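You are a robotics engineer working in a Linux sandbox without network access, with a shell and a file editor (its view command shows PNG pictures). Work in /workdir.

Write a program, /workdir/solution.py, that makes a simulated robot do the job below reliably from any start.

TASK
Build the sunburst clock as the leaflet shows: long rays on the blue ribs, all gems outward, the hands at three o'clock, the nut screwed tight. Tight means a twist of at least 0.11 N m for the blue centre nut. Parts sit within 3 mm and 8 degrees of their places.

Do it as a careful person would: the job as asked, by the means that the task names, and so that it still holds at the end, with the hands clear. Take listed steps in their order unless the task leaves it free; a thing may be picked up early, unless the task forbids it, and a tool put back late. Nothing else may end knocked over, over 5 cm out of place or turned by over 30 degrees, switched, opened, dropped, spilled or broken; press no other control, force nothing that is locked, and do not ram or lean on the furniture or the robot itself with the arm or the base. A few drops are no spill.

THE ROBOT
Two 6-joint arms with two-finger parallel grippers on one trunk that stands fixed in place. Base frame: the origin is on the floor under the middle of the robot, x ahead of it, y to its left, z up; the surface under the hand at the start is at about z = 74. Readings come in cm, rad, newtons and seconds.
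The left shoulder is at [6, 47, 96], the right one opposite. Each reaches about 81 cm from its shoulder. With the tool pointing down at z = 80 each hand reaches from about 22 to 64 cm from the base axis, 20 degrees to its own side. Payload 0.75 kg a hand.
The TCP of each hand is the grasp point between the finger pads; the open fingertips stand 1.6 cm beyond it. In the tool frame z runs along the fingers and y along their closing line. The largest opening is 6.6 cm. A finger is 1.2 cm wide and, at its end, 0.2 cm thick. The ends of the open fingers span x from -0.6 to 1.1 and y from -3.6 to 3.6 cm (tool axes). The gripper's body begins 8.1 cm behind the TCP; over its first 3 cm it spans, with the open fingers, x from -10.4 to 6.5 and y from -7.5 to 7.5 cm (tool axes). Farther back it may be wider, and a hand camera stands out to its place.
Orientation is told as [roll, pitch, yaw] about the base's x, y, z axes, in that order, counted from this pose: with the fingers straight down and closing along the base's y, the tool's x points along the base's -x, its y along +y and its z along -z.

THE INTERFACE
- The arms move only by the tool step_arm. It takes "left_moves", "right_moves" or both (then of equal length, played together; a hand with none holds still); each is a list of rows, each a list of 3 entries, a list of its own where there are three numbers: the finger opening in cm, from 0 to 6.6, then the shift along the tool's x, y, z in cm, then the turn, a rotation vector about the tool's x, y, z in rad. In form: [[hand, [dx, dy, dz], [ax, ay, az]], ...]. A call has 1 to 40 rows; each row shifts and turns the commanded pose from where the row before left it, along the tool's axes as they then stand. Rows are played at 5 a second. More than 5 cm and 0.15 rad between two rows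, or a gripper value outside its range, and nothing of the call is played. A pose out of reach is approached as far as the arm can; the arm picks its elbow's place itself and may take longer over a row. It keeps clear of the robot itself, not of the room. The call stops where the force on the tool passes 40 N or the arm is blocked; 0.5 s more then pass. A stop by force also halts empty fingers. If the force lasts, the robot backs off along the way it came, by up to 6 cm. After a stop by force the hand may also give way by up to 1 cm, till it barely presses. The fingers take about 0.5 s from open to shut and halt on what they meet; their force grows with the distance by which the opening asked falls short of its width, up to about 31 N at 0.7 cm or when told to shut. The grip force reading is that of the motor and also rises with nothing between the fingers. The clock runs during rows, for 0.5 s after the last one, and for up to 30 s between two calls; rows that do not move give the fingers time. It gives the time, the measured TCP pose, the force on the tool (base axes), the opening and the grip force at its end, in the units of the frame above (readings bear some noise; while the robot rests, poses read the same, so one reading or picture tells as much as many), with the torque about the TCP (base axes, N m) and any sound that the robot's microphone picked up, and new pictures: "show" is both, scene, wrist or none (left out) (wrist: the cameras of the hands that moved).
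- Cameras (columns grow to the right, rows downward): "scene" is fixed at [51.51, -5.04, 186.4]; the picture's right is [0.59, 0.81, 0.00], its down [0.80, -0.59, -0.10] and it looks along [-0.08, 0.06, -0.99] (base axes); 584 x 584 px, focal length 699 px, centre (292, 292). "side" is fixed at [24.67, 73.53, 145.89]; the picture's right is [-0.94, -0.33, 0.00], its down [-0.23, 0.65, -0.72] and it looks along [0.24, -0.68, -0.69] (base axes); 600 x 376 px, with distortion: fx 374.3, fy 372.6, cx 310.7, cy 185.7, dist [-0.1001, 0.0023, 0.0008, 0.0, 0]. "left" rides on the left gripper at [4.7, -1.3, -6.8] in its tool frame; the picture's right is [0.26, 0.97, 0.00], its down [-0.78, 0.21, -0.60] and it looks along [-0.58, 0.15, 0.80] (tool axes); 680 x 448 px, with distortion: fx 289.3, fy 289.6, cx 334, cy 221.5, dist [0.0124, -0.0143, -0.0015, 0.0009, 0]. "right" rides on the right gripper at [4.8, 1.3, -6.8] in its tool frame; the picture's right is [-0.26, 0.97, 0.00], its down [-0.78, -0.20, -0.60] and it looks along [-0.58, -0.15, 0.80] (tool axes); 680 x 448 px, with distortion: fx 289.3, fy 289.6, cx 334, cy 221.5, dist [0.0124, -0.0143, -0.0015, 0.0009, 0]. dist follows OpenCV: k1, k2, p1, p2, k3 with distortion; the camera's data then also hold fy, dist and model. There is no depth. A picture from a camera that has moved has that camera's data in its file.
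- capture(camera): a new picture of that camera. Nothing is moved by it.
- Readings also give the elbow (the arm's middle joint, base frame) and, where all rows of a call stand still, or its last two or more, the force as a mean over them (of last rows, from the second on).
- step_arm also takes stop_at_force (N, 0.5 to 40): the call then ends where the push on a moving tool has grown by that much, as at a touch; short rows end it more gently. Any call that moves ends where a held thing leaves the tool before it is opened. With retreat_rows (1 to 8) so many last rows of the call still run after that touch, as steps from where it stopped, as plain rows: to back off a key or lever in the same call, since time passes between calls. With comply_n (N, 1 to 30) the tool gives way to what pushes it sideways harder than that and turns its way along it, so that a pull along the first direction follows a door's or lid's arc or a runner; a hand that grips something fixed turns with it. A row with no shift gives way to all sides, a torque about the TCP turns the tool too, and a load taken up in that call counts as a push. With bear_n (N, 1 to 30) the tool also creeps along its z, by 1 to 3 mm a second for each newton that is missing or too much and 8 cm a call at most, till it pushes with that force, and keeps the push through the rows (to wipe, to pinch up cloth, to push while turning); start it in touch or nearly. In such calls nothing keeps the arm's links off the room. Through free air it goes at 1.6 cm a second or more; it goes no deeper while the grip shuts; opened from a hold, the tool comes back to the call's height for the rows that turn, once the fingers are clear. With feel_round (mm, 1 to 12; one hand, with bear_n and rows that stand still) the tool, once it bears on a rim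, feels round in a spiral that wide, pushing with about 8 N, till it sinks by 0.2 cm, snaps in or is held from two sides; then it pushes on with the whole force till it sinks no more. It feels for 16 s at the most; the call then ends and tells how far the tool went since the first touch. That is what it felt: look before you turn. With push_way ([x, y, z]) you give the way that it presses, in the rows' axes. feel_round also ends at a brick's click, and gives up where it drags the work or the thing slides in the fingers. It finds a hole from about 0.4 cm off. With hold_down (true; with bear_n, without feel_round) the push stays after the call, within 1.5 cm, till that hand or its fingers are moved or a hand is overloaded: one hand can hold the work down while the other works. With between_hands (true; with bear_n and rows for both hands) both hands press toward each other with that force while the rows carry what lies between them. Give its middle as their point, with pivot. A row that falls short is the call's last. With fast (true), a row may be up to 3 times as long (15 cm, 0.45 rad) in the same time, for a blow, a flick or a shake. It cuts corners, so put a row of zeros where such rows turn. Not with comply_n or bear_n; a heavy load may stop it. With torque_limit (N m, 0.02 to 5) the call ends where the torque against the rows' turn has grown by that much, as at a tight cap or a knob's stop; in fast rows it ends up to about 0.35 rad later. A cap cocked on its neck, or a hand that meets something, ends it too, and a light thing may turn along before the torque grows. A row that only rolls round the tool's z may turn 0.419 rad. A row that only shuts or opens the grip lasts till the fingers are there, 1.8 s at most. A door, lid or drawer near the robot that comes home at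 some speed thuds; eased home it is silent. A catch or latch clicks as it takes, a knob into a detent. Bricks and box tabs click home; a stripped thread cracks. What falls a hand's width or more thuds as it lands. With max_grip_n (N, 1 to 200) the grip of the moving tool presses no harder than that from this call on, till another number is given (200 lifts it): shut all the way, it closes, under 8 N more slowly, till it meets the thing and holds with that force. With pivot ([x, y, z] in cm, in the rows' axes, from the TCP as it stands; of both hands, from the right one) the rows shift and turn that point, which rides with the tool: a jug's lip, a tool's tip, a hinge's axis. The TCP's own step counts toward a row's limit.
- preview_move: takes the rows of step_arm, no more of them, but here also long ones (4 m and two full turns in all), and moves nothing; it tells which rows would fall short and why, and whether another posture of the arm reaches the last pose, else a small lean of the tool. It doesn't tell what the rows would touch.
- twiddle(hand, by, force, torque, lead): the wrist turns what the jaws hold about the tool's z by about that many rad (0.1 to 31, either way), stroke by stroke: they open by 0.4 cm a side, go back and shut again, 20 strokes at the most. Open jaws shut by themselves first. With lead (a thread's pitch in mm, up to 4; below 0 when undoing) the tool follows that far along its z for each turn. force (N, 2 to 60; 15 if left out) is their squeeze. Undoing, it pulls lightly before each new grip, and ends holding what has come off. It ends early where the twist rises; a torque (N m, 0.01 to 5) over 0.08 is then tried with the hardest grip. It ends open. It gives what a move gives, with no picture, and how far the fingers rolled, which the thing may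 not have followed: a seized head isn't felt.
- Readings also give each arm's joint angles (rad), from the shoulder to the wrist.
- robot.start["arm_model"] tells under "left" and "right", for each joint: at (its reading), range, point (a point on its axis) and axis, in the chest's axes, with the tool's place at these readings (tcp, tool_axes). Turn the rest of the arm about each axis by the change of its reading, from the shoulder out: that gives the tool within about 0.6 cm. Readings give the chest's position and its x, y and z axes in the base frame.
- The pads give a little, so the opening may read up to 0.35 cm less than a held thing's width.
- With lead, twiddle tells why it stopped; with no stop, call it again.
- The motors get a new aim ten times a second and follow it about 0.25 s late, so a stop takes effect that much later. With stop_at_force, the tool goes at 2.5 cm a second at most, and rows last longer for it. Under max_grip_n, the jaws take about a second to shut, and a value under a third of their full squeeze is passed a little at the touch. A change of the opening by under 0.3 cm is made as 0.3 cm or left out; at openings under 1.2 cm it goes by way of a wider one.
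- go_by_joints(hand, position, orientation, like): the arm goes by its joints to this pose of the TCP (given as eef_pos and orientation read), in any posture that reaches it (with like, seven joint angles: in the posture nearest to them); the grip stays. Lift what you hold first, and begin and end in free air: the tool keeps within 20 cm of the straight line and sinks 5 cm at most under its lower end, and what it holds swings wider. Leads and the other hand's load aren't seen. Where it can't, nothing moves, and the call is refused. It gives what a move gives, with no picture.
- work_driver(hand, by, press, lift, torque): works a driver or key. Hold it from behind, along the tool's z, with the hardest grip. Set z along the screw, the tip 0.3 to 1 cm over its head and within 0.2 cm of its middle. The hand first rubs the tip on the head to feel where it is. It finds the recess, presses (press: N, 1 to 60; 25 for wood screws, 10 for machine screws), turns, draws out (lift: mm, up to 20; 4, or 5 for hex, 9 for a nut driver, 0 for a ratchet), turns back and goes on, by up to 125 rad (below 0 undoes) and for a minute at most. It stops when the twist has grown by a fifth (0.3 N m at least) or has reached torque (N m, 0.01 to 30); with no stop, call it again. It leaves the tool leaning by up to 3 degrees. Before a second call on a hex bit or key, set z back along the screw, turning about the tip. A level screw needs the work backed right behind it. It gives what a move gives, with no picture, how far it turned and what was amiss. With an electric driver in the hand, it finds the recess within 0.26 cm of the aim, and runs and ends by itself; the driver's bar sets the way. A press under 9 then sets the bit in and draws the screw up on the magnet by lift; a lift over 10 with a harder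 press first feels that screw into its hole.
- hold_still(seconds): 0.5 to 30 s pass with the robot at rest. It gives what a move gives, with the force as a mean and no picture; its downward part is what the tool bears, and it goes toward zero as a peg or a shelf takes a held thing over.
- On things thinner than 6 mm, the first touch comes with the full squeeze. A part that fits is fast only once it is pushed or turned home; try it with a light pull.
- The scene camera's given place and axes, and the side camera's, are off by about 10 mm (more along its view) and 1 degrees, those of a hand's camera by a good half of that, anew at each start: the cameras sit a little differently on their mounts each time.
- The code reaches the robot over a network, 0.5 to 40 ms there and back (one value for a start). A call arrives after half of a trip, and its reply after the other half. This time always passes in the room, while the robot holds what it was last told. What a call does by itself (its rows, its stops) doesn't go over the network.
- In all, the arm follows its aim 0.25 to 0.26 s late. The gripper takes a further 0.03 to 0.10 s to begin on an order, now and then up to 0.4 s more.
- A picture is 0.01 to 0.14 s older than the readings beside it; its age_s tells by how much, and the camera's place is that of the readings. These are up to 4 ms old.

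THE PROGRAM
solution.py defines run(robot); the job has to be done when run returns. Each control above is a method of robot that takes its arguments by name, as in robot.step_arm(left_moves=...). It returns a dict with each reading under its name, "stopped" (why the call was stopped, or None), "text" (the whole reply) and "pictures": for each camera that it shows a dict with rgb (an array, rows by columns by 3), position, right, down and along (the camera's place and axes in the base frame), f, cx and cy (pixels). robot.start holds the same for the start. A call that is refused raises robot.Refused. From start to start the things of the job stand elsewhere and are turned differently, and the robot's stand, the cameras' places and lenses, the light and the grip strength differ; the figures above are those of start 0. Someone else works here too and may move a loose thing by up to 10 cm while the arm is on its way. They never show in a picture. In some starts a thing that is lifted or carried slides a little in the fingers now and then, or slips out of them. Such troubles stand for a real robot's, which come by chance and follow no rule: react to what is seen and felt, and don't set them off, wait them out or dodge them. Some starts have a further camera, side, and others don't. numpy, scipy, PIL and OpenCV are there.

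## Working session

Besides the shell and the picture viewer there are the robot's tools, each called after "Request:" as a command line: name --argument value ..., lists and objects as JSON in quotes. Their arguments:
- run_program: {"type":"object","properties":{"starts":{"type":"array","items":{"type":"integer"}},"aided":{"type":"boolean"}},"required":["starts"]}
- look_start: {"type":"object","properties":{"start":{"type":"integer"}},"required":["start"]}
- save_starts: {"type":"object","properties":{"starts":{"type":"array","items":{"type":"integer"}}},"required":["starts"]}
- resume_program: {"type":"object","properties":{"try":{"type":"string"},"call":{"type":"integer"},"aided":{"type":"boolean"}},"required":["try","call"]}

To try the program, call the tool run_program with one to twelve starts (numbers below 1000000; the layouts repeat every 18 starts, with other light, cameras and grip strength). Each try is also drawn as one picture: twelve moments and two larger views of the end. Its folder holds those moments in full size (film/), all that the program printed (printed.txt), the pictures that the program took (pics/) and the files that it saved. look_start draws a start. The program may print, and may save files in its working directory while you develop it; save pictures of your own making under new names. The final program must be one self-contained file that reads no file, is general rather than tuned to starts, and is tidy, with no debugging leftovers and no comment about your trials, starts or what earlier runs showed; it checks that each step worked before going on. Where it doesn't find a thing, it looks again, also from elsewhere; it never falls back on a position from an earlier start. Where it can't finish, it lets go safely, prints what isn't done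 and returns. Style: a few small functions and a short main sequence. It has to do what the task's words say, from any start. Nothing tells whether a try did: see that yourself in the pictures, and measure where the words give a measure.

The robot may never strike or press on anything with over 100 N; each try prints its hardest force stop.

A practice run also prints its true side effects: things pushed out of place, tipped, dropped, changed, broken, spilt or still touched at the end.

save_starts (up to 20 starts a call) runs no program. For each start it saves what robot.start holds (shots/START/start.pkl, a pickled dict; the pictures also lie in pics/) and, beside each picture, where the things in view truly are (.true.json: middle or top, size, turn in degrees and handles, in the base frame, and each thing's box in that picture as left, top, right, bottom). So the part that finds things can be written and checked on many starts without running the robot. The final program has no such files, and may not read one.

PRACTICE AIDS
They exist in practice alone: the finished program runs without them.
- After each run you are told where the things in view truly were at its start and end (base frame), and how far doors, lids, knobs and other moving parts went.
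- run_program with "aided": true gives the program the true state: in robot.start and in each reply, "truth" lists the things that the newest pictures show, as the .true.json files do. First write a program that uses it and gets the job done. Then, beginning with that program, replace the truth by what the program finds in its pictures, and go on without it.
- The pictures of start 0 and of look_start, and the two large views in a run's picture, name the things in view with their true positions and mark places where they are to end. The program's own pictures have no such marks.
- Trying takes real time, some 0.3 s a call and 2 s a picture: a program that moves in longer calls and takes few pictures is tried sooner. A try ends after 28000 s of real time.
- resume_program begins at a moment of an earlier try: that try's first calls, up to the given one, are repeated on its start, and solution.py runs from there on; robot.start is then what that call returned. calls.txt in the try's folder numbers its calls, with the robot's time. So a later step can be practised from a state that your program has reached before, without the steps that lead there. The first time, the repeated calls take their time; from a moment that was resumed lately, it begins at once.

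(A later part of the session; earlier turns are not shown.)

```bash
cd /workdir; cat src/b_vision.py; cat src/c_arm.py
```

```text
# ---------------------------------------------------------------- seeing

def camera_place(picture):
    axes = np.array([picture["right"], picture["down"], picture["along"]]).T
    return pose(*picture["position"], *Rotation.from_matrix(axes).as_rotvec())


def fill(canvas, spots, value):
    hull = cv2.convexHull(np.clip(spots * 16, -1e5, 1e5).round().astype(np.int32))
    cv2.fillConvexPoly(canvas, hull, value, shift=4)


class View:
    """An undistorted picture and its camera's place. A fourth layer marks the usable pixels."""

    def __init__(self, picture, place):
        self.place, self.f, self.centre = place, picture["f"], np.array([picture["cx"], picture["cy"]])
        lens = np.array([[self.f, 0, picture["cx"]], [0, picture.get("fy", self.f), picture["cy"]], [0, 0, 1]])
        ideal = lens.copy()
        ideal[1, 1] = self.f
        image = np.dstack([picture["rgb"], np.ones(picture["rgb"].shape[:2])]).astype(np.float32)
        self.image = cv2.undistort(image, lens, np.array(picture.get("dist", np.zeros(5))), None, ideal)

    def project(self, points):
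        seen = apply(inv(self.place), points)
        return seen[..., :2] / np.maximum(seen[..., 2:], 0.3) * self.f + self.centre

    def hide(self, shapes, frame):
        mask = np.zeros(self.image.shape[:2], np.uint8)
        for points, _ in shapes:
            fill(mask, self.project(apply(frame, points)), 1)
        self.image[cv2.dilate(mask, np.ones((5, 5))) > 0, 3] = 0
        return self

    def from_above(self, xs, ys, z):
        """The picture as it falls on a level plane; rows follow y and columns x."""
        grid = np.stack(np.broadcast_arrays(xs[None], ys[:, None], z), -1)
        return pixels(self.image, self.project(grid))


def pixels(image, spots):
    return cv2.remap(image, spots.astype(np.float32), None, cv2.INTER_LINEAR)


class Outline:
    """Spots along the visible edges of some shapes in one view, and how they move with a twist."""

    def __init__(self, view, shapes, frame, spacing):
        layers, found = np.full(view.image.shape[:2], -1, np.float32), []
        for layer, (points, colour) in enumerate(shapes):
            spots = view.project(apply(frame, points))
            fill(layers, spots, layer)
            loop = cv2.convexHull(spots.astype(np.float32), returnPoints=False)[:, 0]
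            loop = np.r_[loop, loop[0]]
            sides = np.diff(spots[loop], axis=0)
            run = np.r_[0, np.cumsum(norm(sides, axis=1))]
            if colour:
                at = np.linspace(0, run[-1], 2 * int(np.clip(run[-1] / spacing, 8, 150)) + 1)[1::2]
                found.append(np.c_[np.array([np.interp(at, run, axis) for axis in points[loop].T]).T,
                                   sides[np.searchsorted(run, at) - 1, ::-1] * [1, -1],
                                   np.tile([*colour, layer], (len(at), 1))])
        points, normals, colours, layer = np.split(np.vstack(found), [3, 5, 8], axis=1)
        normals = normals / (norm(normals, axis=1, keepdims=True) + 1e-9)
        spots = view.project(apply(frame, points))
        near = spots + np.multiply.outer([-1.5, 1.5, 3], normals)
        keep = ((pixels(layers, near) <= layer.T) & (pixels(view.image, near)[..., 3] > 0.9)).all(0)
        keep[0] |= not keep.any()
        self.view, self.spots, self.normals = view, spots[keep], normals[keep]
        self.colours = colours[keep].astype(np.float32)
        self.unsigned, self.certain = ~self.colours.any(1), norm(self.colours, axis=1) >= 1
        self.flow = (view.project(apply(frame @ pose(1e-4 * np.eye(6)), points[keep])) - self.spots) / 1e-4
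        self.across = (self.flow * self.normals).sum(-1).T

    def contrast(self, moves, blur):
        """The step in colour across each spot, after each of some moves in the picture."""
        image = cv2.blur(self.view.image, (2 * blur + 1,) * 2)
        inner, outer = (pixels(image, moves + (self.spots + side * (blur + 0.5) * self.normals)) for side in (-1, 1))
        change = (inner - outer)[..., :3]
        steps = np.einsum("mnc,nc->mn", change, self.colours)
        steps[:, self.unsigned] = norm(change[:, self.unsigned], axis=-1) / 2
        return steps * (inner[..., 3] * outer[..., 3]) ** 2

    def on_edge(self):
        before, here, after = self.contrast(np.multiply.outer([-2.5, 0, 2.5], self.normals), 1)
        return (here > 12) & (here > before) & (here > after)


@dataclass
class Fit:
    pose: np.ndarray
    support: float            # share of the outline that lies on an edge of the right colour
    score: float
    information: np.ndarray   # inverse covariance of the pose's twist


def fit(views, shapes, guess, sigma, reach):
    """Moves a guessed pose, uncertain by the twist sigma or reach pixels, till the outlines match."""
    sigma, best = np.array(sigma), np.zeros((1, 6))
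    for scale in np.geomspace(reach, 0.15, int(3 * np.log(reach / 0.15))):
        outlines = [Outline(view, shapes, guess @ pose(best[0]), 4 + scale) for view in views]
        across = np.vstack([o.across for o in outlines])
        spread = inv(6 * across.T @ across / len(across) / scale ** 2 + np.diag(2 / sigma ** 2))
        size = 600 if scale > 1 else 200
        trials = np.vstack([best, best[random.integers(len(best), size=size)]
                            + random.normal(size=(size, 6)) @ np.linalg.cholesky(spread).T])
        scores = -2 * ((trials / sigma) ** 2).sum(1)
        for o in outlines:
            steps = o.contrast(np.tensordot(trials - best[0], o.flow, 1), max(1, round(scale / 2)))
            scores += np.arcsinh(np.maximum(steps, -10) / 20).sum(1) * (1 + scale / 4)
        best = trials[np.argsort(-scores)[:20 if scale > 1 else 5]]
    on_edge, certain = np.hstack([(o.on_edge(), o.certain) for o in outlines])
    return Fit(guess @ pose(best[0]), on_edge[certain].sum() / max(certain.sum(), 20), scores.max() - 0.4 * certain.sum(),
               across[on_edge].T @ across[on_edge] / 1.5 ** 2)


def stencil(group, cell, size):
    """How much of each cell some convex point sets cover, seen from above."""
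    mask = np.zeros((8 * size + 4,) * 2, np.float32)
    for points in group:
        fill(mask, 4 * (points[:, :2] / cell + size) + 1.5, 1)
    return cv2.resize(mask, None, fx=0.25, fy=0.25, interpolation=cv2.INTER_AREA)


def search(view, shapes, centre, half, cell=0.25, turns=np.radians(np.arange(0, 360, 5))):
    """Level poses round centre at which the shapes match the picture, as (score, pose), best first."""
    size = int(norm(corners(shapes)[:, :2], axis=1).max() / cell) + 1
    xs, ys = (centre[i] + np.arange(-half[i] / cell - size, half[i] / cell + size) * cell for i in (0, 1))
    scores, total, frames = 0, 0, pose(np.outer(turns, (0, 0, 0, 0, 0, 1)))
    for colour in {colour for _, colour in shapes} - {None, ANY}:
        group = [points for points, c in shapes if c == colour]
        plan = view.from_above(xs, ys, centre[2] + np.vstack(group)[:, 2].mean())
        slope = np.gradient(cv2.GaussianBlur(plan[..., :3] @ np.float32(colour), (0, 0), 0.7))
        slope = slope / (np.hypot(*slope) + 8) * cv2.erode(plan[..., 3], None)
        inflow = -np.gradient(slope[0], axis=0) - np.gradient(slope[1], axis=1)
        weight = sum(cv2.arcLength(cv2.convexHull(np.float32(p[:, :2] / cell)), True) for p in group) ** 0.5
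        masks = [stencil([apply(frame, points) for points in group], cell, size) for frame in frames]
        scores += np.array([cv2.matchTemplate(inflow, mask, cv2.TM_CCORR) for mask in masks]) / weight
        total += weight
    top = scores.max(0)
    peaks = sorted(np.argwhere(top == cv2.dilate(top, np.ones((5, 5)))), key=lambda peak: -top[tuple(peak)])
    return [(top[j, i] / total, pose(xs[i + size], ys[j + size], centre[2], 0, 0, turns[scores[:, j, i].argmax()]))
            for j, i in peaks[:100]]


# ---------------------------------------------------------------- moving

DOWN = turn(y=np.pi)
REACH = 60.3   # of the wrist from the shoulder, just short of a straight elbow
OPEN = 6.6
BODY = box(np.linspace(-10.4, 6.5, 9), np.linspace(-7.5, 7.5, 8), [-8.1])
LEAD = np.array([[-0.002, -0.024, 0, 0, 0, 0], [0.002, 0.004, 0, 0, 0, 0]])   # to overcome friction, either way


class Arm:
    """One arm. Its readings are off by a fixed angle at each joint, which calibration finds."""

    def __init__(self, robot, side):
        model = robot.start["arm_model"][side]
        shoulder, elbow, wrist = np.array(model["point"])[[1, 3, 5]]
        self.links = norm([elbow - shoulder, wrist - elbow, model["tcp"] - wrist], axis=1)
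        self.shoulder = shoulder + robot.start["chest position"]
        self.home = pose(20, 68 * np.sign(shoulder[1]), 105) @ DOWN
        self.robot, self.side, self.opening = robot, side, OPEN
        self.read(robot.start)
        self.aim, self.lead, self.offsets = self.joints, np.zeros(6), np.zeros(6)
        self.mount = inv(self.tool) @ camera_place(robot.start["pictures"][side])

    def forward(self, q):
        upper, fore = (Rotation.from_euler("ZY", np.stack([q[..., 0], slope], -1))
                       for slope in (q[..., 1], q[..., 1] + q[..., 2]))
        hand = fore * Rotation.from_euler("ZYZ", q[..., 3:])
        tcp = sum(link.apply([0, 0, length]) for link, length in zip((upper, fore, hand), self.links))
        return pose(np.concatenate([self.shoulder + tcp, hand.as_rotvec()], -1))

    def wrist(self, tool):
        return tool[..., :3, 3] - self.links[2] * tool[..., :3, 2] - self.shoulder

    def inverse(self, tool, reach=REACH):
        """Joint angles for a tool pose, or for the nearest one at that height which is in reach."""
        x, y, z = self.wrist(tool).T
        span = np.minimum(norm([x, y, z], axis=0), reach)
        first, second = (np.arccos(np.minimum((a * a + span ** 2 - b * b) / (2 * a * span), 1))
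                         for a, b in (self.links[:2], self.links[1::-1]))
        swing, slope = np.arctan2(y, x), np.arccos(z / span)
        fore = Rotation.from_euler("ZY", np.stack([swing, slope + second], -1))
        hand = (fore.inv() * Rotation.from_matrix(tool[..., :3, :3])).as_euler("ZYZ")
        return np.concatenate([np.stack([swing, slope - first, first + second], -1), hand], -1)

    def strain(self, tools, lift):
        """How awkward tool poses are, and those up to lift above them; far over 20 is impossible."""
        q = self.inverse(tools) - self.offsets
        span = np.maximum(*(norm(self.wrist(raised(tools, h)), axis=-1) for h in (0, lift)))
        from_trunk = norm((self.wrist(tools) + self.shoulder)[..., :2], axis=-1)
        over = np.maximum([span - 59.5, 28 - from_trunk, abs(q[..., 5]) - 2.85, q[..., 4] - 2.05, 0.3 - q[..., 4]], 0).sum(0)
        return 20 * (1 + tools[..., 2, 2]) + 0.5 * np.maximum(span - 57, 0) + 200 * over

    def read(self, reply):
        angles = Rotation.from_euler("xyz", reply[self.side + "_orientation"]).as_rotvec()
        self.joints = self.inverse(pose(*reply[self.side + "_eef_pos"], *angles) @ DOWN, np.inf)
        self.reply, self.width = reply, reply[self.side + "_opening"]

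    @property
    def tool(self):
        return self.forward(self.joints + self.offsets)

    @property
    def aimed(self):
        return self.forward(self.aim + self.offsets)

    def line(self, start, goal, step):
        """Joint angles along a straight line, the wrist rolling the way round that its range allows."""
        first, last = self.forward(np.array([start, goal]) * [1, 1, 1, 1, 1, 0])
        way = twist(inv(first) @ last)
        for n in count(int(norm(way[:3]) / step) + 2):
            path = self.inverse(first @ pose(np.linspace(0 * way, way, n)))
            path[:, 5] += np.linspace(start[5], goal[5], n)
            path[0], path[-1] = start, goal
            if norm(self.steps(path)[:, 3:], axis=1).max() < 0.135:
                return path

    def steps(self, path):
        tools = self.forward(np.array(path))
        return twist(inv(tools[:-1]) @ tools[1:])

    def move(self, *tools, opening=None, step=4.0, wait=1, **options):
        """Goes through tool poses, then waits some rows."""
        orders = [self.aim + self.lead]
        for tool in tools:
            for joints in self.line(self.aim, self.inverse(tool) - self.offsets, step)[1:]:
                lead = np.clip(self.lead + 6 * (joints - self.aim), *LEAD)
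                orders += [self.aim + lead] * bool(norm(lead - self.lead) > 0.01) + [joints + lead]
                self.aim, self.lead = joints, lead
        self.opening = self.opening if opening is None else opening
        rows = [[self.opening, s[:3], s[3:]] for s in self.steps(orders + orders[-1:] * wait).round(7).tolist()]
        for i in range(0, len(rows), 40):
            self.read(self.robot.step_arm(**{self.side + "_moves": rows[i:i + 40]}, **options))
            if self.reply["stopped"]:
                self.rebase()
                raise Mishap(self.reply["stopped"])
        if "out of reach" in self.reply["text"]:
            self.rebase()

    def rebase(self):
        self.aim, self.lead = self.joints, np.zeros(6)

    @property
    def lag(self):
        """The twist by which the aim lies beyond the tool."""
        return twist(inv(self.tool) @ self.aimed)

    def glide(self, tool):
        """Goes slowly to a pose nearby, allowing for the lag. Returns the new lag."""
        self.move(tool @ pose(self.lag), step=1.0)
        return self.lag

    def grip(self, opening):
        self.move(opening=opening, wait=3)

    def picture(self):
        return self.robot.capture(camera=self.side)["pictures"][self.side]

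    def view(self, picture, joints):
        tool = self.forward(joints + self.offsets)
        return View(picture, tool @ self.mount).hide(finger_shapes(self.width + 0.05), tool)

    def look(self):
        return self.view(self.picture(), self.joints)


def gripper_points(opening):
    """Points on the fingers, the camera and the gripper's body, in the tool frame."""
    fingers = [np.linspace(points[:4], points[4:], 4).reshape(-1, 3) for points, _ in finger_shapes(opening)]
    return np.vstack([*fingers, box(np.linspace(2.5, 7.5, 4), np.linspace(-3.5, 3.5, 5), [-5.5]), BODY])


class Terrain:
    """The height of some solids, each grown sideways by a margin, at each place round the clock."""
    CELL = 0.25

    def __init__(self, clock, solids, margin=0.25):
        self.corner = clock[:2, 3] - (40, 80)
        self.heights = np.full((640, 320), clock[2, 3] + TABLE, np.float32)
        for points in sorted(solids, key=lambda p: p[:, 2].max()):
            fill(self.heights, (points[:, :2] - self.corner) / self.CELL, points[:, 2].max())
        self.heights = cv2.dilate(self.heights, np.ones((2 * round(margin / self.CELL) + 1,) * 2))

    def under(self, points):
        i, j = np.clip(((points[..., :2] - self.corner) / self.CELL).round().astype(int), 0, (319, 639)).T
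        return self.heights[j, i].T

    def depth(self, frames, points):
        """How far the deepest of the points would stick in something, for each frame."""
        spots = apply(frames, points)
        return (self.under(spots) - spots[..., 2]).max(-1)


# ---------------------------------------------------------------- calibrating

CLOCK_VIEWS = ((-2.4, 0.45, 0.0), (-1.6, 0.3, 0.7), (-0.8, 0.55, -0.3), (0.0, 0.2, 0.0),
               (0.8, 0.55, 0.3), (1.6, 0.3, -0.7), (2.4, 0.45, 0.0))   # roll, lean, lean's bearing
MOUNT_SIGMA = np.array([0.5, 0.5, 0.5, 0.008, 0.008, 0.008])
OFFSET_SIGMA = np.array([0.03, 0.012, 0.012, 0.06, 0.06, 0.06])


def clock_views(arm, clock):
    ahead = np.arctan2(*(clock[:2, 3] - arm.shoulder[:2])[::-1])
    return [pose(*clock[:3, 3], 0, 0, ahead + bearing) @ turn(y=-lean) @ turn(z=roll - bearing) @ DOWN @ pose(4, 0, -14)
            for roll, lean, bearing in CLOCK_VIEWS]


def sighting(view, found):
    """A fitted pose in the camera's frame, and the matrix that scales its errors to unit size."""
    covariance = inv(found.information + np.eye(6)) + np.diag([0.03] * 3 + [0.002] * 3) ** 2
    return inv(view.place) @ found.pose, inv(np.linalg.cholesky(covariance))


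def sight_fingers(arm, pictures):
    """Finds the tool frame from the hand's camera; in the mean picture only the fingers stay sharp."""
    view = View({**pictures[0], "rgb": np.mean([p["rgb"] for p in pictures], 0)}, arm.mount)
    found = fit([view], finger_shapes(arm.width), np.eye(4), MOUNT_SIGMA, 40)
    if found.support < 0.4:
        raise Stuck(f"the {arm.side} camera does not show the fingers")
    return sighting(view, found)


def adjust(arms, clock, fingers, sightings):
    """Sets the arms' offsets and mounts so that all sightings agree. Returns the clock's pose."""
    mounts = {arm: inv(fingers[arm][0]) for arm in arms}

    def errors(x):
        seen = []
        for arm, values in zip(arms, x[4:].reshape(-1, 12)):
            arm.offsets, arm.mount = values[:6], pose(values[6:]) @ mounts[arm]
            joints, poses, scales = map(np.array, zip(*sightings[arm]))
            cameras = arm.forward(joints + arm.offsets) @ arm.mount
            off = twist(inv(cameras @ poses) @ clock @ pose(*x[:3], 0, 0, x[3]))
            seen += [*np.einsum("nij,nj->ni", scales, off), fingers[arm][1] @ values[6:], arm.offsets / OFFSET_SIGMA]
        return np.r_[np.ravel(seen), x[:4] / (3, 3, 0.25, 0.05)]

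    x = np.zeros(4 + 12 * len(arms))
    for loss in ("soft_l1", "cauchy"):
        x = least_squares(errors, x, loss=loss, f_scale=2, x_scale="jac", max_nfev=30).x
    errors(x)
    return clock @ pose(*x[:3], 0, 0, x[3])


def calibrate(arms, clock, shots):
    """shots: for each arm, (joint angles, picture) pairs that show the bare clock. Returns its pose."""
    fingers = {arm: sight_fingers(arm, [picture for _, picture in shots[arm]]) for arm in arms}
    for arm in arms:
        arm.mount = inv(fingers[arm][0])
    for sigma, reach in (((3, 3, 2, 0.08, 0.08, 0.08), 50), ((0.5, 0.5, 0.5, 0.02, 0.02, 0.02), 8)):
        sightings = {arm: [] for arm in arms}
        for arm in arms:
            for joints, picture in shots[arm]:
                view = arm.view(picture, joints)
                found = fit([view], CLOCK, clock, sigma, reach)
                if found.support > 0.55:
                    sightings[arm].append((joints, *sighting(view, found)))
            if len(sightings[arm]) < (2 if reach > 10 else 5):
                raise Stuck(f"the {arm.side} camera does not show the clock well enough")
        clock = adjust(arms, clock, fingers, sightings)
    return clock
```

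```bash
cd /workdir; cat src/d_job.py
```

```text
# ---------------------------------------------------------------- keeping track of the parts

GEM_SEEN = 10


def gem_showing(view, ray, at):
    """How clearly a view shows a ray's gem where a pose has it."""
    return fit([view], ray.shapes[-1:], at, (0.25, 0.08, 0.1, 0.01, 0.01, 0.01), 4).score


class Bench:
    """What is known of the clock and its parts. Built parts have their poses in the clock's frame."""

    def __init__(self, clock):
        self.clock, self.loose, self.built, self.empty = clock, [], [], []

    @property
    def shapes(self):
        return CLOCK + [shape for part in self.built for shape in part.shapes]

    def terrain(self, without=None, margin=0.25):
        fixed = [BOARD, *RIM_AND_LEAFLET, *(points for points, _ in self.shapes)]
        loose = [points for part in self.loose if part is not without for points, _ in part.shapes]
        return Terrain(self.clock, [apply(self.clock, points) for points in fixed] + loose, margin)

    def free_seats(self, kind):
        return [seat for seat in kind.seats if not any(part.pose is seat for part in self.built)]

    def missing(self):
        return [kind for kind in ORDER for _ in self.free_seats(kind)]

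    def accept(self, part):
        """Counts a loose part as built if it lies on a free seat."""
        for seat in self.free_seats(part.kind):
            off = twist(inv(self.clock @ seat) @ part.pose)
            if part.kind in ORDER[:-1] and (abs(off) < (0.3, 0.3, 0.4, 0.2, 0.1, 0.1)).all():
                self.loose.remove(part)
                self.built.append(Part(part.kind, seat))
        return part not in self.loose

    def check_rays(self, view):
        """Forgets built rays that a view does not show on their seats."""
        for part in [p for p in self.built if p.kind in RAYS and DIAL in self.missing()]:
            if fit([view], part.kind.shapes, self.clock @ part.pose, (0.15, 0.15, 0.1, 0.01, 0.01, 0.02), 2).support < 0.35:
                self.built.remove(part)

    def find_parts(self, views):
        """Takes the best matches that do not lie on one another as the loose parts."""
        matches, wanted, self.loose = [], self.missing(), []
        for view, kind in product(views, set(wanted)):
            centre = apply(self.clock, np.array([[-3.5, 0, MAT - kind.bottom]]))[0]
            for score, at in search(view, kind.shapes, centre, (18.5, 52)):
                doubted = any(apart(at, spot) < 2.5 for spot in self.empty)
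                matches.append((score * (1.15 if kind is LONG else 1) * (0.5 if doubted else 1), Part(kind, at)))
        taken = [corners(placed(part.shapes, self.clock)) for part in self.built if part.kind in RAYS]
        for _, part in sorted(matches, key=lambda match: -match[0]):
            inner = apply(part.pose, corners(part.kind.shapes) * (0.7, 0.7, 1))
            if part.kind in wanted and np.mean(Terrain(self.clock, taken).under(inner) > self.clock[2, 3] + MAT) < 0.4:
                wanted.remove(part.kind)
                taken.append(corners(part.shapes))
                self.loose.append(part)

    def recognise(self, part, view):
        """Looks for a part round its supposed place, on whatever it may lie there."""
        below = self.terrain(part).under(corners(part.shapes))
        floors = {round(z, 1) for z in (part.pose[2, 3] + part.kind.bottom, *np.quantile(below, (0.2, 0.8), method="nearest"))}
        fits = []
        for kind in RAYS if part.kind.upright in RAYS else [part.kind]:
            _, at = max((search(view, kind.shapes, (*part.pose[:2, 3], floor - kind.bottom), (3, 3), 0.2)[0]
                         for floor in floors), key=lambda match: match[0])
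            fits += [(self.measure(Part(kind, at @ turn(z=way)), [view]), kind) for way in (0, np.pi)[:1 + (kind in RAYS)]]
        found, part.kind = max(fits, key=lambda f: f[0].score + (f[1] in RAYS and 3 * gem_showing(view, f[1], f[0].pose)))
        return found

    def measure(self, part, views):
        """A part's pose in some views; that it lies flat on the mat or the table is the likelier."""
        kind = part.kind
        rest = Terrain(self.clock, [apply(self.clock, BOARD)]).under(part.pose[:3, 3]) - kind.bottom
        flat = fit(views, kind.shapes, levelled(part.pose, rest), (0.3, 0.3, 0.1, 0.01, 0.01, 0.1), 6)
        free = fit(views, kind.shapes, part.pose, (0.5, 0.5, 0.6, 0.15, 0.25, 0.1), 12)
        return free if free.score > 1.08 * flat.score + 3 and free.pose[2, 3] > rest - 0.6 else flat

    def locate(self, part, views):
        """Sets a part's pose from the views of a hand's camera."""
        found = self.recognise(part, views[0]) if len(views) == 1 else self.measure(part, views)
        if found.support < (0.45 if part.kind is part.kind.upright else 0.7):
            self.empty.append(part.pose)
            raise Mishap(f"the {part.kind.name} is not where it was")
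        part.pose = found.pose
        self.loose = [p for p in self.loose if p is part or apart(p.pose, part.pose) > 1]

    def follow_clock(self, view):
        """The clock body stands loose, so it is measured again before each part goes on."""
        found = fit([view], self.shapes, self.clock, (0.2, 0.2, 0.1, 0.003, 0.003, 0.015), 8)
        if found.support > 0.5:
            self.clock = levelled(found.pose, self.clock[2, 3])

    def free_spots(self, part):
        """Poses on the mat where a part can be put down with room round it."""
        kind, tipped = part.kind, turn(*part.kind.righting)
        points = apply(tipped, corners(kind.shapes))
        low, high = points.min(0) - (1.5, 3, 0), points.max(0) + (1.5, 3, 0)
        room = box(np.linspace(low[0], high[0], 14), np.linspace(low[1], high[1], 9), [low[2] + 0.3])
        spots = pose(np.array([[x, y, MAT - low[2], 0, 0, heading] for x, y, heading in
                               product(np.arange(-13, 9, 2.5), np.arange(-39, 40, 3), ANY_WAY[::2])]))
        spots = self.clock @ spots[(abs(apply(spots, points)[..., :2]) < BOARD.max(0)[:2] - 1.5).all((1, 2))]
        return spots[self.terrain(part).depth(spots, room) < 0] @ tipped


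# ---------------------------------------------------------------- choosing grips

TILTS = np.radians([0, 6, -6, 12, -12, 19, -19, 26, -26, 33, -33])
PAD = pose(0.33, 0, 1.25)   # the middle of the fingertips' faces, in the tool frame
HOVER = 1.8                 # height over a part, or over its seat's entry, for the last look
RELAY_COST = 5              # of putting a part down for another grip or the other hand
IMPOSSIBLE = 40


@cache
def grips(kind):
    """Tool poses in a part's frame, with the fingertips just above its floor, and a cost for each."""
    poses, costs = [], []
    for heading, offset, tilt in product(kind.headings, kind.offsets, TILTS):
        height = kind.floor + 0.2 + 0.35 * np.cos(tilt) + 0.5 * abs(np.sin(tilt))
        poses.append(pose(offset, 0, height, 0, 0, heading) @ turn(y=tilt) @ DOWN @ inv(PAD) @ pose(0.25 * (kind is NUT)))
        costs.append(0.3 * abs(offset + 1.5) + 20 * abs(tilt) * (kind is NUT))
    return np.array(poses), np.array(costs)


def rolled(kind, at):
    return at @ np.array([turn(x=roll) for roll in kind.rolls])


def hold_costs(arms, tools, lift, terrain, points):
    """What it costs each arm to take some tool poses, given in an array of any shape."""
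    flat = tools.reshape(-1, 4, 4)
    clash = 15 * np.maximum(terrain.depth(flat, points), 0)
    return np.array([arm.strain(flat, lift) + clash for arm in arms]).reshape(len(arms), *tools.shape[:-2])


def grip_costs(arms, kind, at, lift, terrain):
    """What it costs to hold a part at a pose: by arm, grip and roll."""
    poses, own = grips(kind)
    costs = hold_costs(arms, rolled(kind, at) @ poses[:, None], lift, terrain, gripper_points(kind.width + 1.3))
    return costs + own[:, None] / 2 + 20 * np.abs(kind.rolls)


def pick_costs(arms, bench, part):
    return grip_costs(arms, part.kind, part.pose, HOVER, bench.terrain(part))


def seat_costs(arms, bench, kind, seat, part=None):
    return grip_costs(arms, kind, bench.clock @ seat, kind.entry + HOVER, bench.terrain(part))


def choose(arms, bench, parts, active):
    """The next of some like parts and its seat, paired so that few parts have to change hands."""
    kind = parts[0].kind.upright
    seats = bench.free_seats(kind)
    for part in parts:
        if part.kind is not kind or apart(part.pose, bench.clock) < 12:
            return part, min(seats, key=lambda seat: apart(bench.clock @ seat, part.pose))
    picks = np.array([pick_costs(arms, bench, part).min(-1) for part in parts])[:, None]
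    puts = np.array([seat_costs(arms, bench, kind, seat).min(-1) for seat in seats])[None]
    costs = np.minimum((picks + puts).min(-1), picks.min(-1) + puts.min((-2, -1))[..., None] + RELAY_COST)
    swap = [100 * (arm is not active) for arm in arms]
    i, j = min(zip(*linear_sum_assignment(costs.min(-1))),
               key=lambda pair: costs[pair].min() + swap[costs[pair].argmin()])
    return parts[i], seats[j]


@dataclass
class Route:
    arm: Arm
    tool: np.ndarray   # its pose at the part, in the part's frame
    grip: np.ndarray   # the same once the fingers have shut
    spot: np.ndarray   # where the part is put down on the way, or None


def route(arms, bench, part, seat):
    """The cheapest way to move a part to its seat, or to a spot from which it can go there."""
    kind, poses, spot = part.kind, grips(part.kind)[0], None
    pick, put = pick_costs(arms, bench, part), seat_costs(arms, bench, kind.upright, seat, part).min(-1)
    costs = pick.min(-1) + put if kind is kind.upright else np.inf
    if np.min(costs) > pick.min() + put.min() + RELAY_COST:
        spots = random.permutation(bench.free_spots(part))[:400]
        there = hold_costs(arms, spots[:, None] @ poses, HOVER, bench.terrain(part), BODY[abs(BODY[:, 1]) > 7])
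        first, second = pick.min(-1)[:, None] + there, (put[:, None] + there if kind is kind.upright else 0 * there)
        best = (first.min((0, 2)) + second.min((0, 2)) + 0.03 * apart(spots, bench.clock)).argmin()
        costs, spot = first[:, best], spots[best]
    if costs.min() > IMPOSSIBLE:
        bench.empty.append(part.pose)
        raise Mishap(f"no hand can take the {kind.name} from where it seems to lie")
    side, grip = np.unravel_index(costs.argmin(), costs.shape)
    return Route(arms[side], rolled(kind, np.eye(4))[pick[side, grip].argmin()] @ poses[grip], poses[grip], spot)


# ---------------------------------------------------------------- handling

SEATED = 0.3   # a part that stays less than this above its seat is home


def lower(arm, tool, entry):
    """Works a held part down to a tool pose, circling where it catches. Returns the height left."""
    lag = pose(np.mean([arm.glide(raised(tool, entry + above)) for above in (1.0, 0.4)], 0))
    height, aim, stalls = entry + 0.4, entry + 0.3, 0
    while height > SEATED and stalls < 4:
        radius, goal = 0.15 + 0.07 * stalls, max(height - 0.8, -0.4)
        angles = random.uniform(0, 2 * np.pi) + np.linspace(0, 2 * np.pi, 7)
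        circle = [pose(radius * np.cos(a), radius * np.sin(a), h) for a, h in zip(angles, np.linspace(aim, goal, 7))]
        arm.move(*(np.array([*circle, pose(0, 0, goal)]) @ tool @ lag))
        before, height = height, (arm.tool - tool)[2, 3]
        stalled = height > before - 0.2
        aim, stalls = (height + 0.1, stalls + 1) if stalled else (goal, 0)
    return height


def screw_tight(arm):
    raise Stuck("nut")


class Job:
    def __init__(self, robot):
        self.robot, self.arms = robot, [Arm(robot, "left"), Arm(robot, "right")]
        self.bench, self.scene_shift = None, np.eye(4)
        self.active = None    # the arm that is over the table
        self.held = None      # the part in its hand, posed in the tool frame
        self.pending = None   # a part that was put down on the way, and its seat

    def scene(self):
        self.use(None)
        picture = self.robot.capture(camera="scene")["pictures"]["scene"]
        return View(picture, self.scene_shift @ camera_place(picture))

    def start(self):
        """Finds the clock body and calibrates both arms and the scene camera on it."""
        for arm in self.arms:
            arm.move(raised(arm.aimed, 5), arm.home)
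        view = self.scene()
        guess = search(view, CLOCK, (46, 0, 74 - TABLE), (25, 35), turns=np.radians(np.arange(-45, 45, 3)))[0][1]
        seen = fit([view], CLOCK, guess, (0.5, 0.5, 2, 0.005, 0.005, 0.05), 4)
        if seen.support < 0.5:
            raise Stuck("the clock body is not to be seen")
        self.bench, shots = Bench(guess), {arm: [] for arm in self.arms}
        for arm in self.arms:
            for tool in clock_views(arm, guess):
                self.travel(arm, tool, margin=3)
                shots[arm].append((arm.joints, arm.picture()))
        self.bench.clock = calibrate(self.arms, guess, shots)
        self.scene_shift = self.bench.clock @ inv(seen.pose)
        view.place = self.scene_shift @ view.place
        self.bench.find_parts([view])

    def survey(self, closely=False):
        """Finds the loose parts anew: with the scene camera, or with the hands' cameras."""
        views = [self.scene()]
        self.bench.check_rays(views[0])
        for y in (-42, -26, -10, 6, 22, 38) * closely:
            arm = self.arms[y < 0]
            self.travel(arm, self.bench.clock @ pose(-8, y + 2, 17) @ turn(y=-0.45) @ DOWN, opening=OPEN)
            views.append(arm.look())
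        self.bench.find_parts(views[closely:])
        self.pending = None

    def use(self, arm):
        """Only one arm is over the table at a time."""
        if self.active not in (None, arm):
            self.travel(self.active, self.active.home)
        self.active = arm

    def travel(self, arm, tool, margin=2.0, drop=0.0, opening=None):
        """Goes up, across and down to a tool pose, no higher than it takes to clear everything."""
        self.use(arm)
        points = np.vstack([gripper_points(max(arm.opening, opening or 0)), *([corners(self.held.shapes)] if self.held else [])])
        level = max(arm.aimed[2, 3], tool[2, 3] + drop)
        ends = np.array([raised(m, level - m[2, 3]) for m in (arm.aimed, tool)])
        path = arm.forward(arm.line(*arm.inverse(ends), 0.7))
        up, over = raised(ends, max(self.bench.terrain(margin=1.5).depth(path, points).max() + margin, 0))
        stops = [up] * 2 * (apart(up, arm.aimed) > 0.3).item() + [over] * 2 * (apart(over, tool) > 0.3).item()
        arm.move(*stops, tool, opening=opening, wait=2)
        if apart(arm.tool, arm.aimed) > 1.5:
            arm.rebase()

    def find(self, part, seat):
        """Looks at a part from above till it is well in the picture. Returns the views."""
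        for _ in range(3):
            way, supposed = route(self.arms, self.bench, part, seat), replace(part)
            above = part.pose @ way.tool
            above[:3, 3] = part.pose[:3, 3] - above[:3, :3] @ (-2.3, -3 * np.sign(way.arm.mount[1, 3]), 9.5)
            self.travel(way.arm, above, opening=OPEN)
            view = way.arm.look()
            self.bench.locate(part, [view])
            if part.kind is supposed.kind.upright and apart(part.pose, supposed.pose) < 1.8:
                break
        if part.kind in RAYS and gem_showing(view, part.kind, part.pose) < GEM_SEEN:
            return [view, self.find_top(part)]
        return [view]

    def find_top(self, part):
        """Looks at a fallen ray from one side to learn which way its top faces. Returns the view."""
        sides = levelled(part.pose, part.pose[2, 3]) @ np.array([turn(), turn(z=np.pi)])
        tools = sides @ turn(z=np.pi / 2) @ turn(y=-0.25) @ DOWN @ pose(3, 0, -10)
        costs = np.array([arm.strain(tools, 0) for arm in self.arms])
        i, j = np.unravel_index(costs.argmin(), costs.shape)
        self.travel(self.arms[i], tools[j], opening=OPEN)
        view = self.arms[i].look()
        facing = max(gem_showing(view, part.kind, sides[j] @ turn(x=np.pi / 2) @ turn(z=end)) for end in (0, np.pi))
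        part.kind, part.pose = FALLEN[part.kind], sides[j if facing > GEM_SEEN else 1 - j]
        return view

    def pick(self, part, seat):
        """Looks at a part twice and grips it. Returns its route, or None if it is not one to take now."""
        bench, wanted = self.bench, part.kind.upright
        views = self.find(part, seat)
        if part.kind.upright is not wanted:
            return None
        way = route(self.arms, bench, part, seat)
        arm, width = way.arm, part.kind.width
        self.travel(arm, raised(part.pose @ way.tool, HOVER), drop=2.5, opening=width + 1.4)
        bench.locate(part, views[:1] + [arm.look()])
        if bench.accept(part):
            return None
        for height in (0.7, 0):
            arm.glide(raised(part.pose @ way.tool, height))
        arm.grip(0)
        bench.loose.remove(part)
        self.held = Part(part.kind, inv(way.grip))
        self.held.pose[[0, 2], 3] = (inv(arm.tool) @ part.pose)[[0, 2], 3]
        self.check_grip()
        return way

    def check_grip(self):
        if abs(self.active.width - self.held.kind.width) > 0.4:
            raise Mishap(f"the {self.held.kind.name} is not in the hand")

    def look_at_held(self):
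        """Measures the held part, which may have slid. Returns the view, with the part blanked out."""
        self.check_grip()
        view, pad = self.active.look(), self.active.tool @ PAD
        shapes, sigma = placed(self.held.shapes, inv(PAD)), np.array([0.25, 0.06, 0.15, 0.015, 0.05, 0.03])
        still, slid = fit([view], shapes, pad, sigma, 8), fit([view], shapes, pad, 4 * sigma, 40)
        found = still if still.score > 0.9 * slid.score else slid
        self.held.pose = inv(self.active.tool) @ found.pose @ inv(PAD) @ self.held.pose
        return view.hide(shapes, found.pose)

    def seat(self, seat):
        """Lowers the held part onto its seat. Returns the height left, or None if it will not go on."""
        arm, kind = self.active, self.held.kind

        def tool():
            tools = rolled(kind, self.bench.clock @ seat) @ inv(self.held.pose)
            return tools[(arm.strain(tools, HOVER) + 20 * np.abs(kind.rolls)).argmin()]

        for _ in range(3):
            self.travel(arm, raised(tool(), kind.entry + HOVER), margin=1.2, drop=2.0)
            self.bench.follow_clock(self.look_at_held())
            if norm(arm.wrist(tool())) > REACH:
                break
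            height = lower(arm, tool(), kind.entry)
            if height < max(kind.entry - 0.6, SEATED):
                return height
        return None

    def put_down(self, spot=None):
        """Lays the held part on a spot of the mat, or else on the handiest free one."""
        arm, kind = self.active, self.held.kind
        if spot is None:
            spots = self.bench.free_spots(self.held)
            tools = spots @ inv(self.held.pose)
            costs = hold_costs([arm], tools, HOVER, self.bench.terrain(), gripper_points(kind.width + 1.3))[0]
            spot = spots[(costs + 0.05 * apart(tools, arm.tool)).argmin()]
        self.travel(arm, raised(spot @ inv(self.held.pose), HOVER), drop=2.5)
        self.look_at_held()
        for height in (0.7, -0.1):
            arm.glide(raised(spot @ inv(self.held.pose), height))
        part = self.let_go()
        part.kind, part.pose = kind.upright, levelled(spot, self.bench.clock[2, 3] + MAT - kind.upright.bottom)
        return part

    def let_go(self):
        """Opens the hand and draws it back. Returns the part, which now counts as loose."""
        arm, part = self.active, replace(self.held, pose=self.active.tool @ self.held.pose)
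        self.held = None
        self.bench.loose.append(part)
        arm.grip(part.kind.width + 1.0)
        back = pose(*-1.5 * arm.tool[:2, 2] * (part.kind is not part.kind.upright)) @ arm.aimed
        arm.move(back, raised(back, 5), step=2.5, wait=2)
        return part

    def fit_next(self, kind):
        """Brings one part of a kind to its seat, or a step nearer to it."""
        parts = [part for part in self.bench.loose if part.kind.upright is kind]
        if not parts:
            raise Mishap(f"no {kind.name} is to be seen")
        part, seat = self.pending or choose(self.arms, self.bench, parts, self.active)
        self.pending = None
        way = self.pick(part, seat)
        if way is None:
            return
        height = self.seat(seat) if way.spot is None else None
        if height is None:
            self.pending = self.put_down(way.spot), seat
        elif kind is NUT:
            screw_tight(way.arm)
        else:
            part = self.let_go()
            found = fit([way.arm.look()], kind.shapes, self.bench.clock @ seat, (0.3, 0.3, 0.15, 0.03, 0.08, 0.08), 10)
            part.pose = found.pose
            if height > SEATED or found.support < 0.45 or not self.bench.accept(part):
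                self.pending = part, seat

    def free_hand(self):
        """Gets the active hand empty and clear, whatever it was doing."""
        arm = self.active
        if self.held and abs(arm.width - self.held.kind.width) < 0.4:
            self.put_down()
        elif arm:
            self.held = None
            arm.grip(min(arm.width + 1, OPEN))
            arm.move(raised(arm.tool, 4), step=2.5)


def run(robot):
    job, mishaps = Job(robot), 0
    try:
        job.start()
        for _ in range(32):
            if not job.bench.missing():
                break
            try:
                if mishaps:
                    job.free_hand()
                    job.survey(closely=mishaps % 3 == 0)
                job.fit_next(job.bench.missing()[0])
                mishaps = 0
            except Mishap:
                mishaps += 1
    except Stuck as reason:
        print("Not finished:", reason)
```

```bash
cd /workdir; cat src/z_shim.py; cat /tmp/x_nonut.py; ls dev runs
```

```text
# ---- development shim
import pickle as _pk, time as _tm, sys as _sys, traceback as _tb
np.set_printoptions(precision=2, suppress=True, linewidth=200)
class _Log:
    def __init__(s, robot):
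        s.robot, s.start, s.Refused = robot, robot.start, robot.Refused
        s.f = open('log.pkl', 'wb'); s.n = 0; s.put('start', {}, robot.start)
    def put(s, name, kw, r):
        s.last = r if 'time' in r else getattr(s, 'last', dict(time=0)); r = dict(r); pics = {}
        for c, p in (r.get('pictures') or {}).items():
            p['n'] = (s.n, c); p = dict(p); p['png'] = cv2.imencode('.png', p.pop('rgb')[:, :, ::-1])[1].tobytes(); pics[c] = p
        r['pictures'] = pics
        _pk.dump(dict(n=s.n, call=name, kw=kw, reply=r, wall=_tm.time()), s.f); s.f.flush(); s.n += 1
        if name != 'start':
            extra = [l for l in r.get('text', '').split('\n') if l and not l.startswith(('left_', 'right_', 'chest', 'time', 'left joints', 'right joints')) and 'pics/' not in l]
            if r.get('stopped') or (extra and name != 'capture'): _say('!!', name, r.get('stopped'), extra)
    def __getattr__(s, name):
        def call(**kw):
            r = getattr(s.robot, name)(**kw); s.put(name, kw, r); return r
        return call
_L = None
def _say(*a): print(f'[{_L.n - 1} {_L.last["time"]:.0f}s]', *a, file=_T, flush=True)
def _rec(**k): _pk.dump(dict(n=_L.n - 1, **k), _F); _F.flush()
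def _tw(m): t = twist(m); return np.r_[t[:3], np.degrees(t[3:])]
def _wrap(owner, name, after=None, before=None):
    old = getattr(owner, name)
    def new(*a, **k):
        if before: before(*a, **k)
        r = old(*a, **k)
        if after: after(r, *a, **k)
        return r
    setattr(owner, name, new)
def _kname(k): return k.name + ('' if k.upright is k else '~')
def _kindname(shapes):
    for k in [*ORDER, *FALLEN.values()]:
        if k.shapes is shapes: return _kname(k)
    return 'clock' if len(shapes) >= len(CLOCK) else 'gem' if len(shapes) == 1 and len(shapes[0][0]) == 24 else 'held'
def _state(job):
    K = [*ORDER, *FALLEN.values()]; P = lambda p: p and (K.index(p.kind), p.pose)
    return dict(clock=job.bench.clock, arms=[(a.offsets, a.mount, a.aim, a.lead, a.opening) for a in job.arms], active=job.active and job.active.side, shift=job.scene_shift,
             loose=[P(p) for p in job.bench.loose], built=[P(p) for p in job.bench.built], held=P(job.held))
def _restore(robot, run, n):
    f = open(f'/workdir/runs/{run}/fits.pkl', 'rb'); start = _pk.load(open(f'/workdir/runs/{run}/log.pkl', 'rb'))['reply']
    while True:
        st = _pk.load(f)
        if st['what'] == 'state' and st['n'] == n: break
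    now, robot.start = robot.start, start; job = Job(robot); robot.start = now
    K = [*ORDER, *FALLEN.values()]; P = lambda p: p and Part(K[p[0]], p[1])
    job.bench = Bench(st['clock']); job.scene_shift = st['shift']; job.bench.loose = [P(p) for p in st['loose']]; job.held = P(st['held'])
    job.bench.built = [Part(K[k], min(K[k].seats, key=lambda s: norm(s - m))) for k, m in st['built']]
    for a, v in zip(job.arms, st['arms']):
        a.offsets, a.mount, a.aim, a.lead, a.opening = v; a.read(now)
        if a.side == st['active']: job.active = a
    return job
def _install():
    me = type('M', (), {'__getattr__': lambda s, n: globals()[n], '__setattr__': lambda s, n, v: globals().__setitem__(n, v)})()
    _wrap(View, '__init__', lambda r, v, p, place: v.__dict__.update(n=p.get('n'), hidden=[]))
    _wrap(View, 'hide', lambda r, v, sh, fr: v.hidden.append((sh, fr)))
    def on_fit(r, views, shapes, guess, sigma, reach):
        name = _kindname(shapes); by = _sys._getframe(2).f_code.co_name
        _rec(what='fit', by=by, name=name, shapes=shapes, views=[(v.n, v.place, list(v.hidden)) for v in views], guess=guess, sigma=sigma, reach=reach, pose=r.pose, support=r.support, score=r.score)
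        _say('      fit', by, name, len(views), f'sup {r.support:.2f} sc {r.score:.0f}', 'at', r.pose[:3, 3], 'moved', _tw(inv(guess) @ r.pose))
    _wrap(me, 'fit', on_fit)
    _wrap(me, 'adjust', lambda r, arms, *a: _say('adjust', _tw(r), *[(np.degrees(x.offsets), x.mount[:3, 3]) for x in arms]))
    _wrap(Bench, 'find_parts', lambda r, b, v: (_say('parts', len(b.built), 'built', ' '.join(f'{p.kind.name}({p.pose[0,3]:.1f},{p.pose[1,3]:.1f},{np.degrees(np.arctan2(p.pose[1,0],p.pose[0,0])):.0f})' for p in b.loose))))
    _wrap(Bench, 'locate', lambda r, b, p, v: _say('   located', _kname(p.kind), _tw(p.pose), 'tilt %.0f' % np.degrees(np.arccos(min(p.pose[2, 2], 1)))))
    _wrap(Bench, 'accept', lambda r, b, p: r and _say('BUILT', p.kind.name, len(b.built)))
    def on_glide(r, arm, tool, **k):
        e = arm.tool @ inv(tool); _say('      glide', arm.side, tool[:3, 3], 'err mm', 10 * (arm.tool[:3, 3] - tool[:3, 3]), 'deg', _tw(e)[3:], 'lag', 10 * (arm.tool[:3, 3] - arm.aimed[:3, 3]), 'F', arm.reply[arm.side + '_wrist_force'])
    _wrap(Arm, 'glide', on_glide)
    def on_move(r, arm, *tools, **k):
        fr = _sys._getframe(2)
        if fr.f_code.co_name == 'lower' and 'goal' in fr.f_locals:
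            t = fr.f_locals['tool']; _say('      stage', 'goal %.2f' % fr.f_locals['goal'], 'err mm', 10 * (t[:3, :3].T @ (arm.tool - t)[:3, 3])[:2], 'h %.2f' % (arm.tool - t)[2, 3], 'F', arm.reply[arm.side + '_wrist_force'])
    _wrap(Arm, 'move', on_move)
    _wrap(me, 'lower', lambda r, arm, tool, entry: _say('   lower %.2f' % r, 'span %.1f' % norm(arm.wrist(tool))))
    _wrap(Arm, 'grip', lambda r, arm, o: _say('   grip', o, arm.width, arm.tool[:3, 3]))
    _wrap(Arm, 'rebase', before=lambda arm: _say('   rebase', _tw(inv(arm.tool) @ arm.aimed)))
    _wrap(me, 'route', lambda r, arms, b, part, seat: _say('route', _kname(part.kind), part.pose[:3, 3], r.arm.side, 'grip', r.grip[:3, 3], 'tilt %.0f' % np.degrees(np.arccos(-r.grip[2, 2])), 'to', seat[:2, 3], r.spot if r.spot is None else _tw(r.spot)))
    _wrap(Job, 'put_down', lambda r, job, *a: _say('PUT DOWN', r.kind.name, r.pose[:3, 3]))
    _wrap(Job, 'fit_next', before=lambda job, kind: (_rec(what='state', **_state(job)), _say('NEXT', kind.name)))
    _wrap(Job, 'seat', before=lambda job, seat: _rec(what='state', **_state(job)))
    for e in (Mishap, Stuck): e.__init__ = lambda s, *a: _say(type(s).__name__.upper(), *a)
_run = run
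def run(robot):
    global _L, _T, _F
    _T, _F = open('trace.txt', 'w'), open('fits.pkl', 'wb'); _L = _Log(robot); _install(); t = _tm.process_time()
    try: _run(_L)
    except Exception: _tb.print_exc(file=_T); _T.flush(); raise
    print('cpu', round(_tm.process_time() - t), 'sim', _L.last['time'], 'calls', _L.n)
_lower = lower
def lower(arm, tool, entry):
    if entry == NUT.entry: raise Stuck('nut')
    return _lower(arm, tool, entry)
dev:
__pycache__
ba.py
base.py
cal.py
cal2.py
clk.pkl
clk.py
cls.py
cls2.py
coll.py
fake.py
fing.py
fr.py
fv.py
geo.pkl
geo.py
kin.py
lag.py
lag2.py
lm.py
mont.py
ortho1.py
part1.py
part2.py
plot.py
post1.py
sim.py
surv.py
t1.py
t2.py
t3.py
vis.py

runs:
002_start0
003_start7
004_start0
005_start0
005_start12
005_start3
005_start4
006_start3
007_start3
008_start0
008_start17
009_start0
009_start17
010_start0
010_start17
011_start17
012_start17
013_start0
013_start13
013_start14
013_start3
013_start7
013_start8
```

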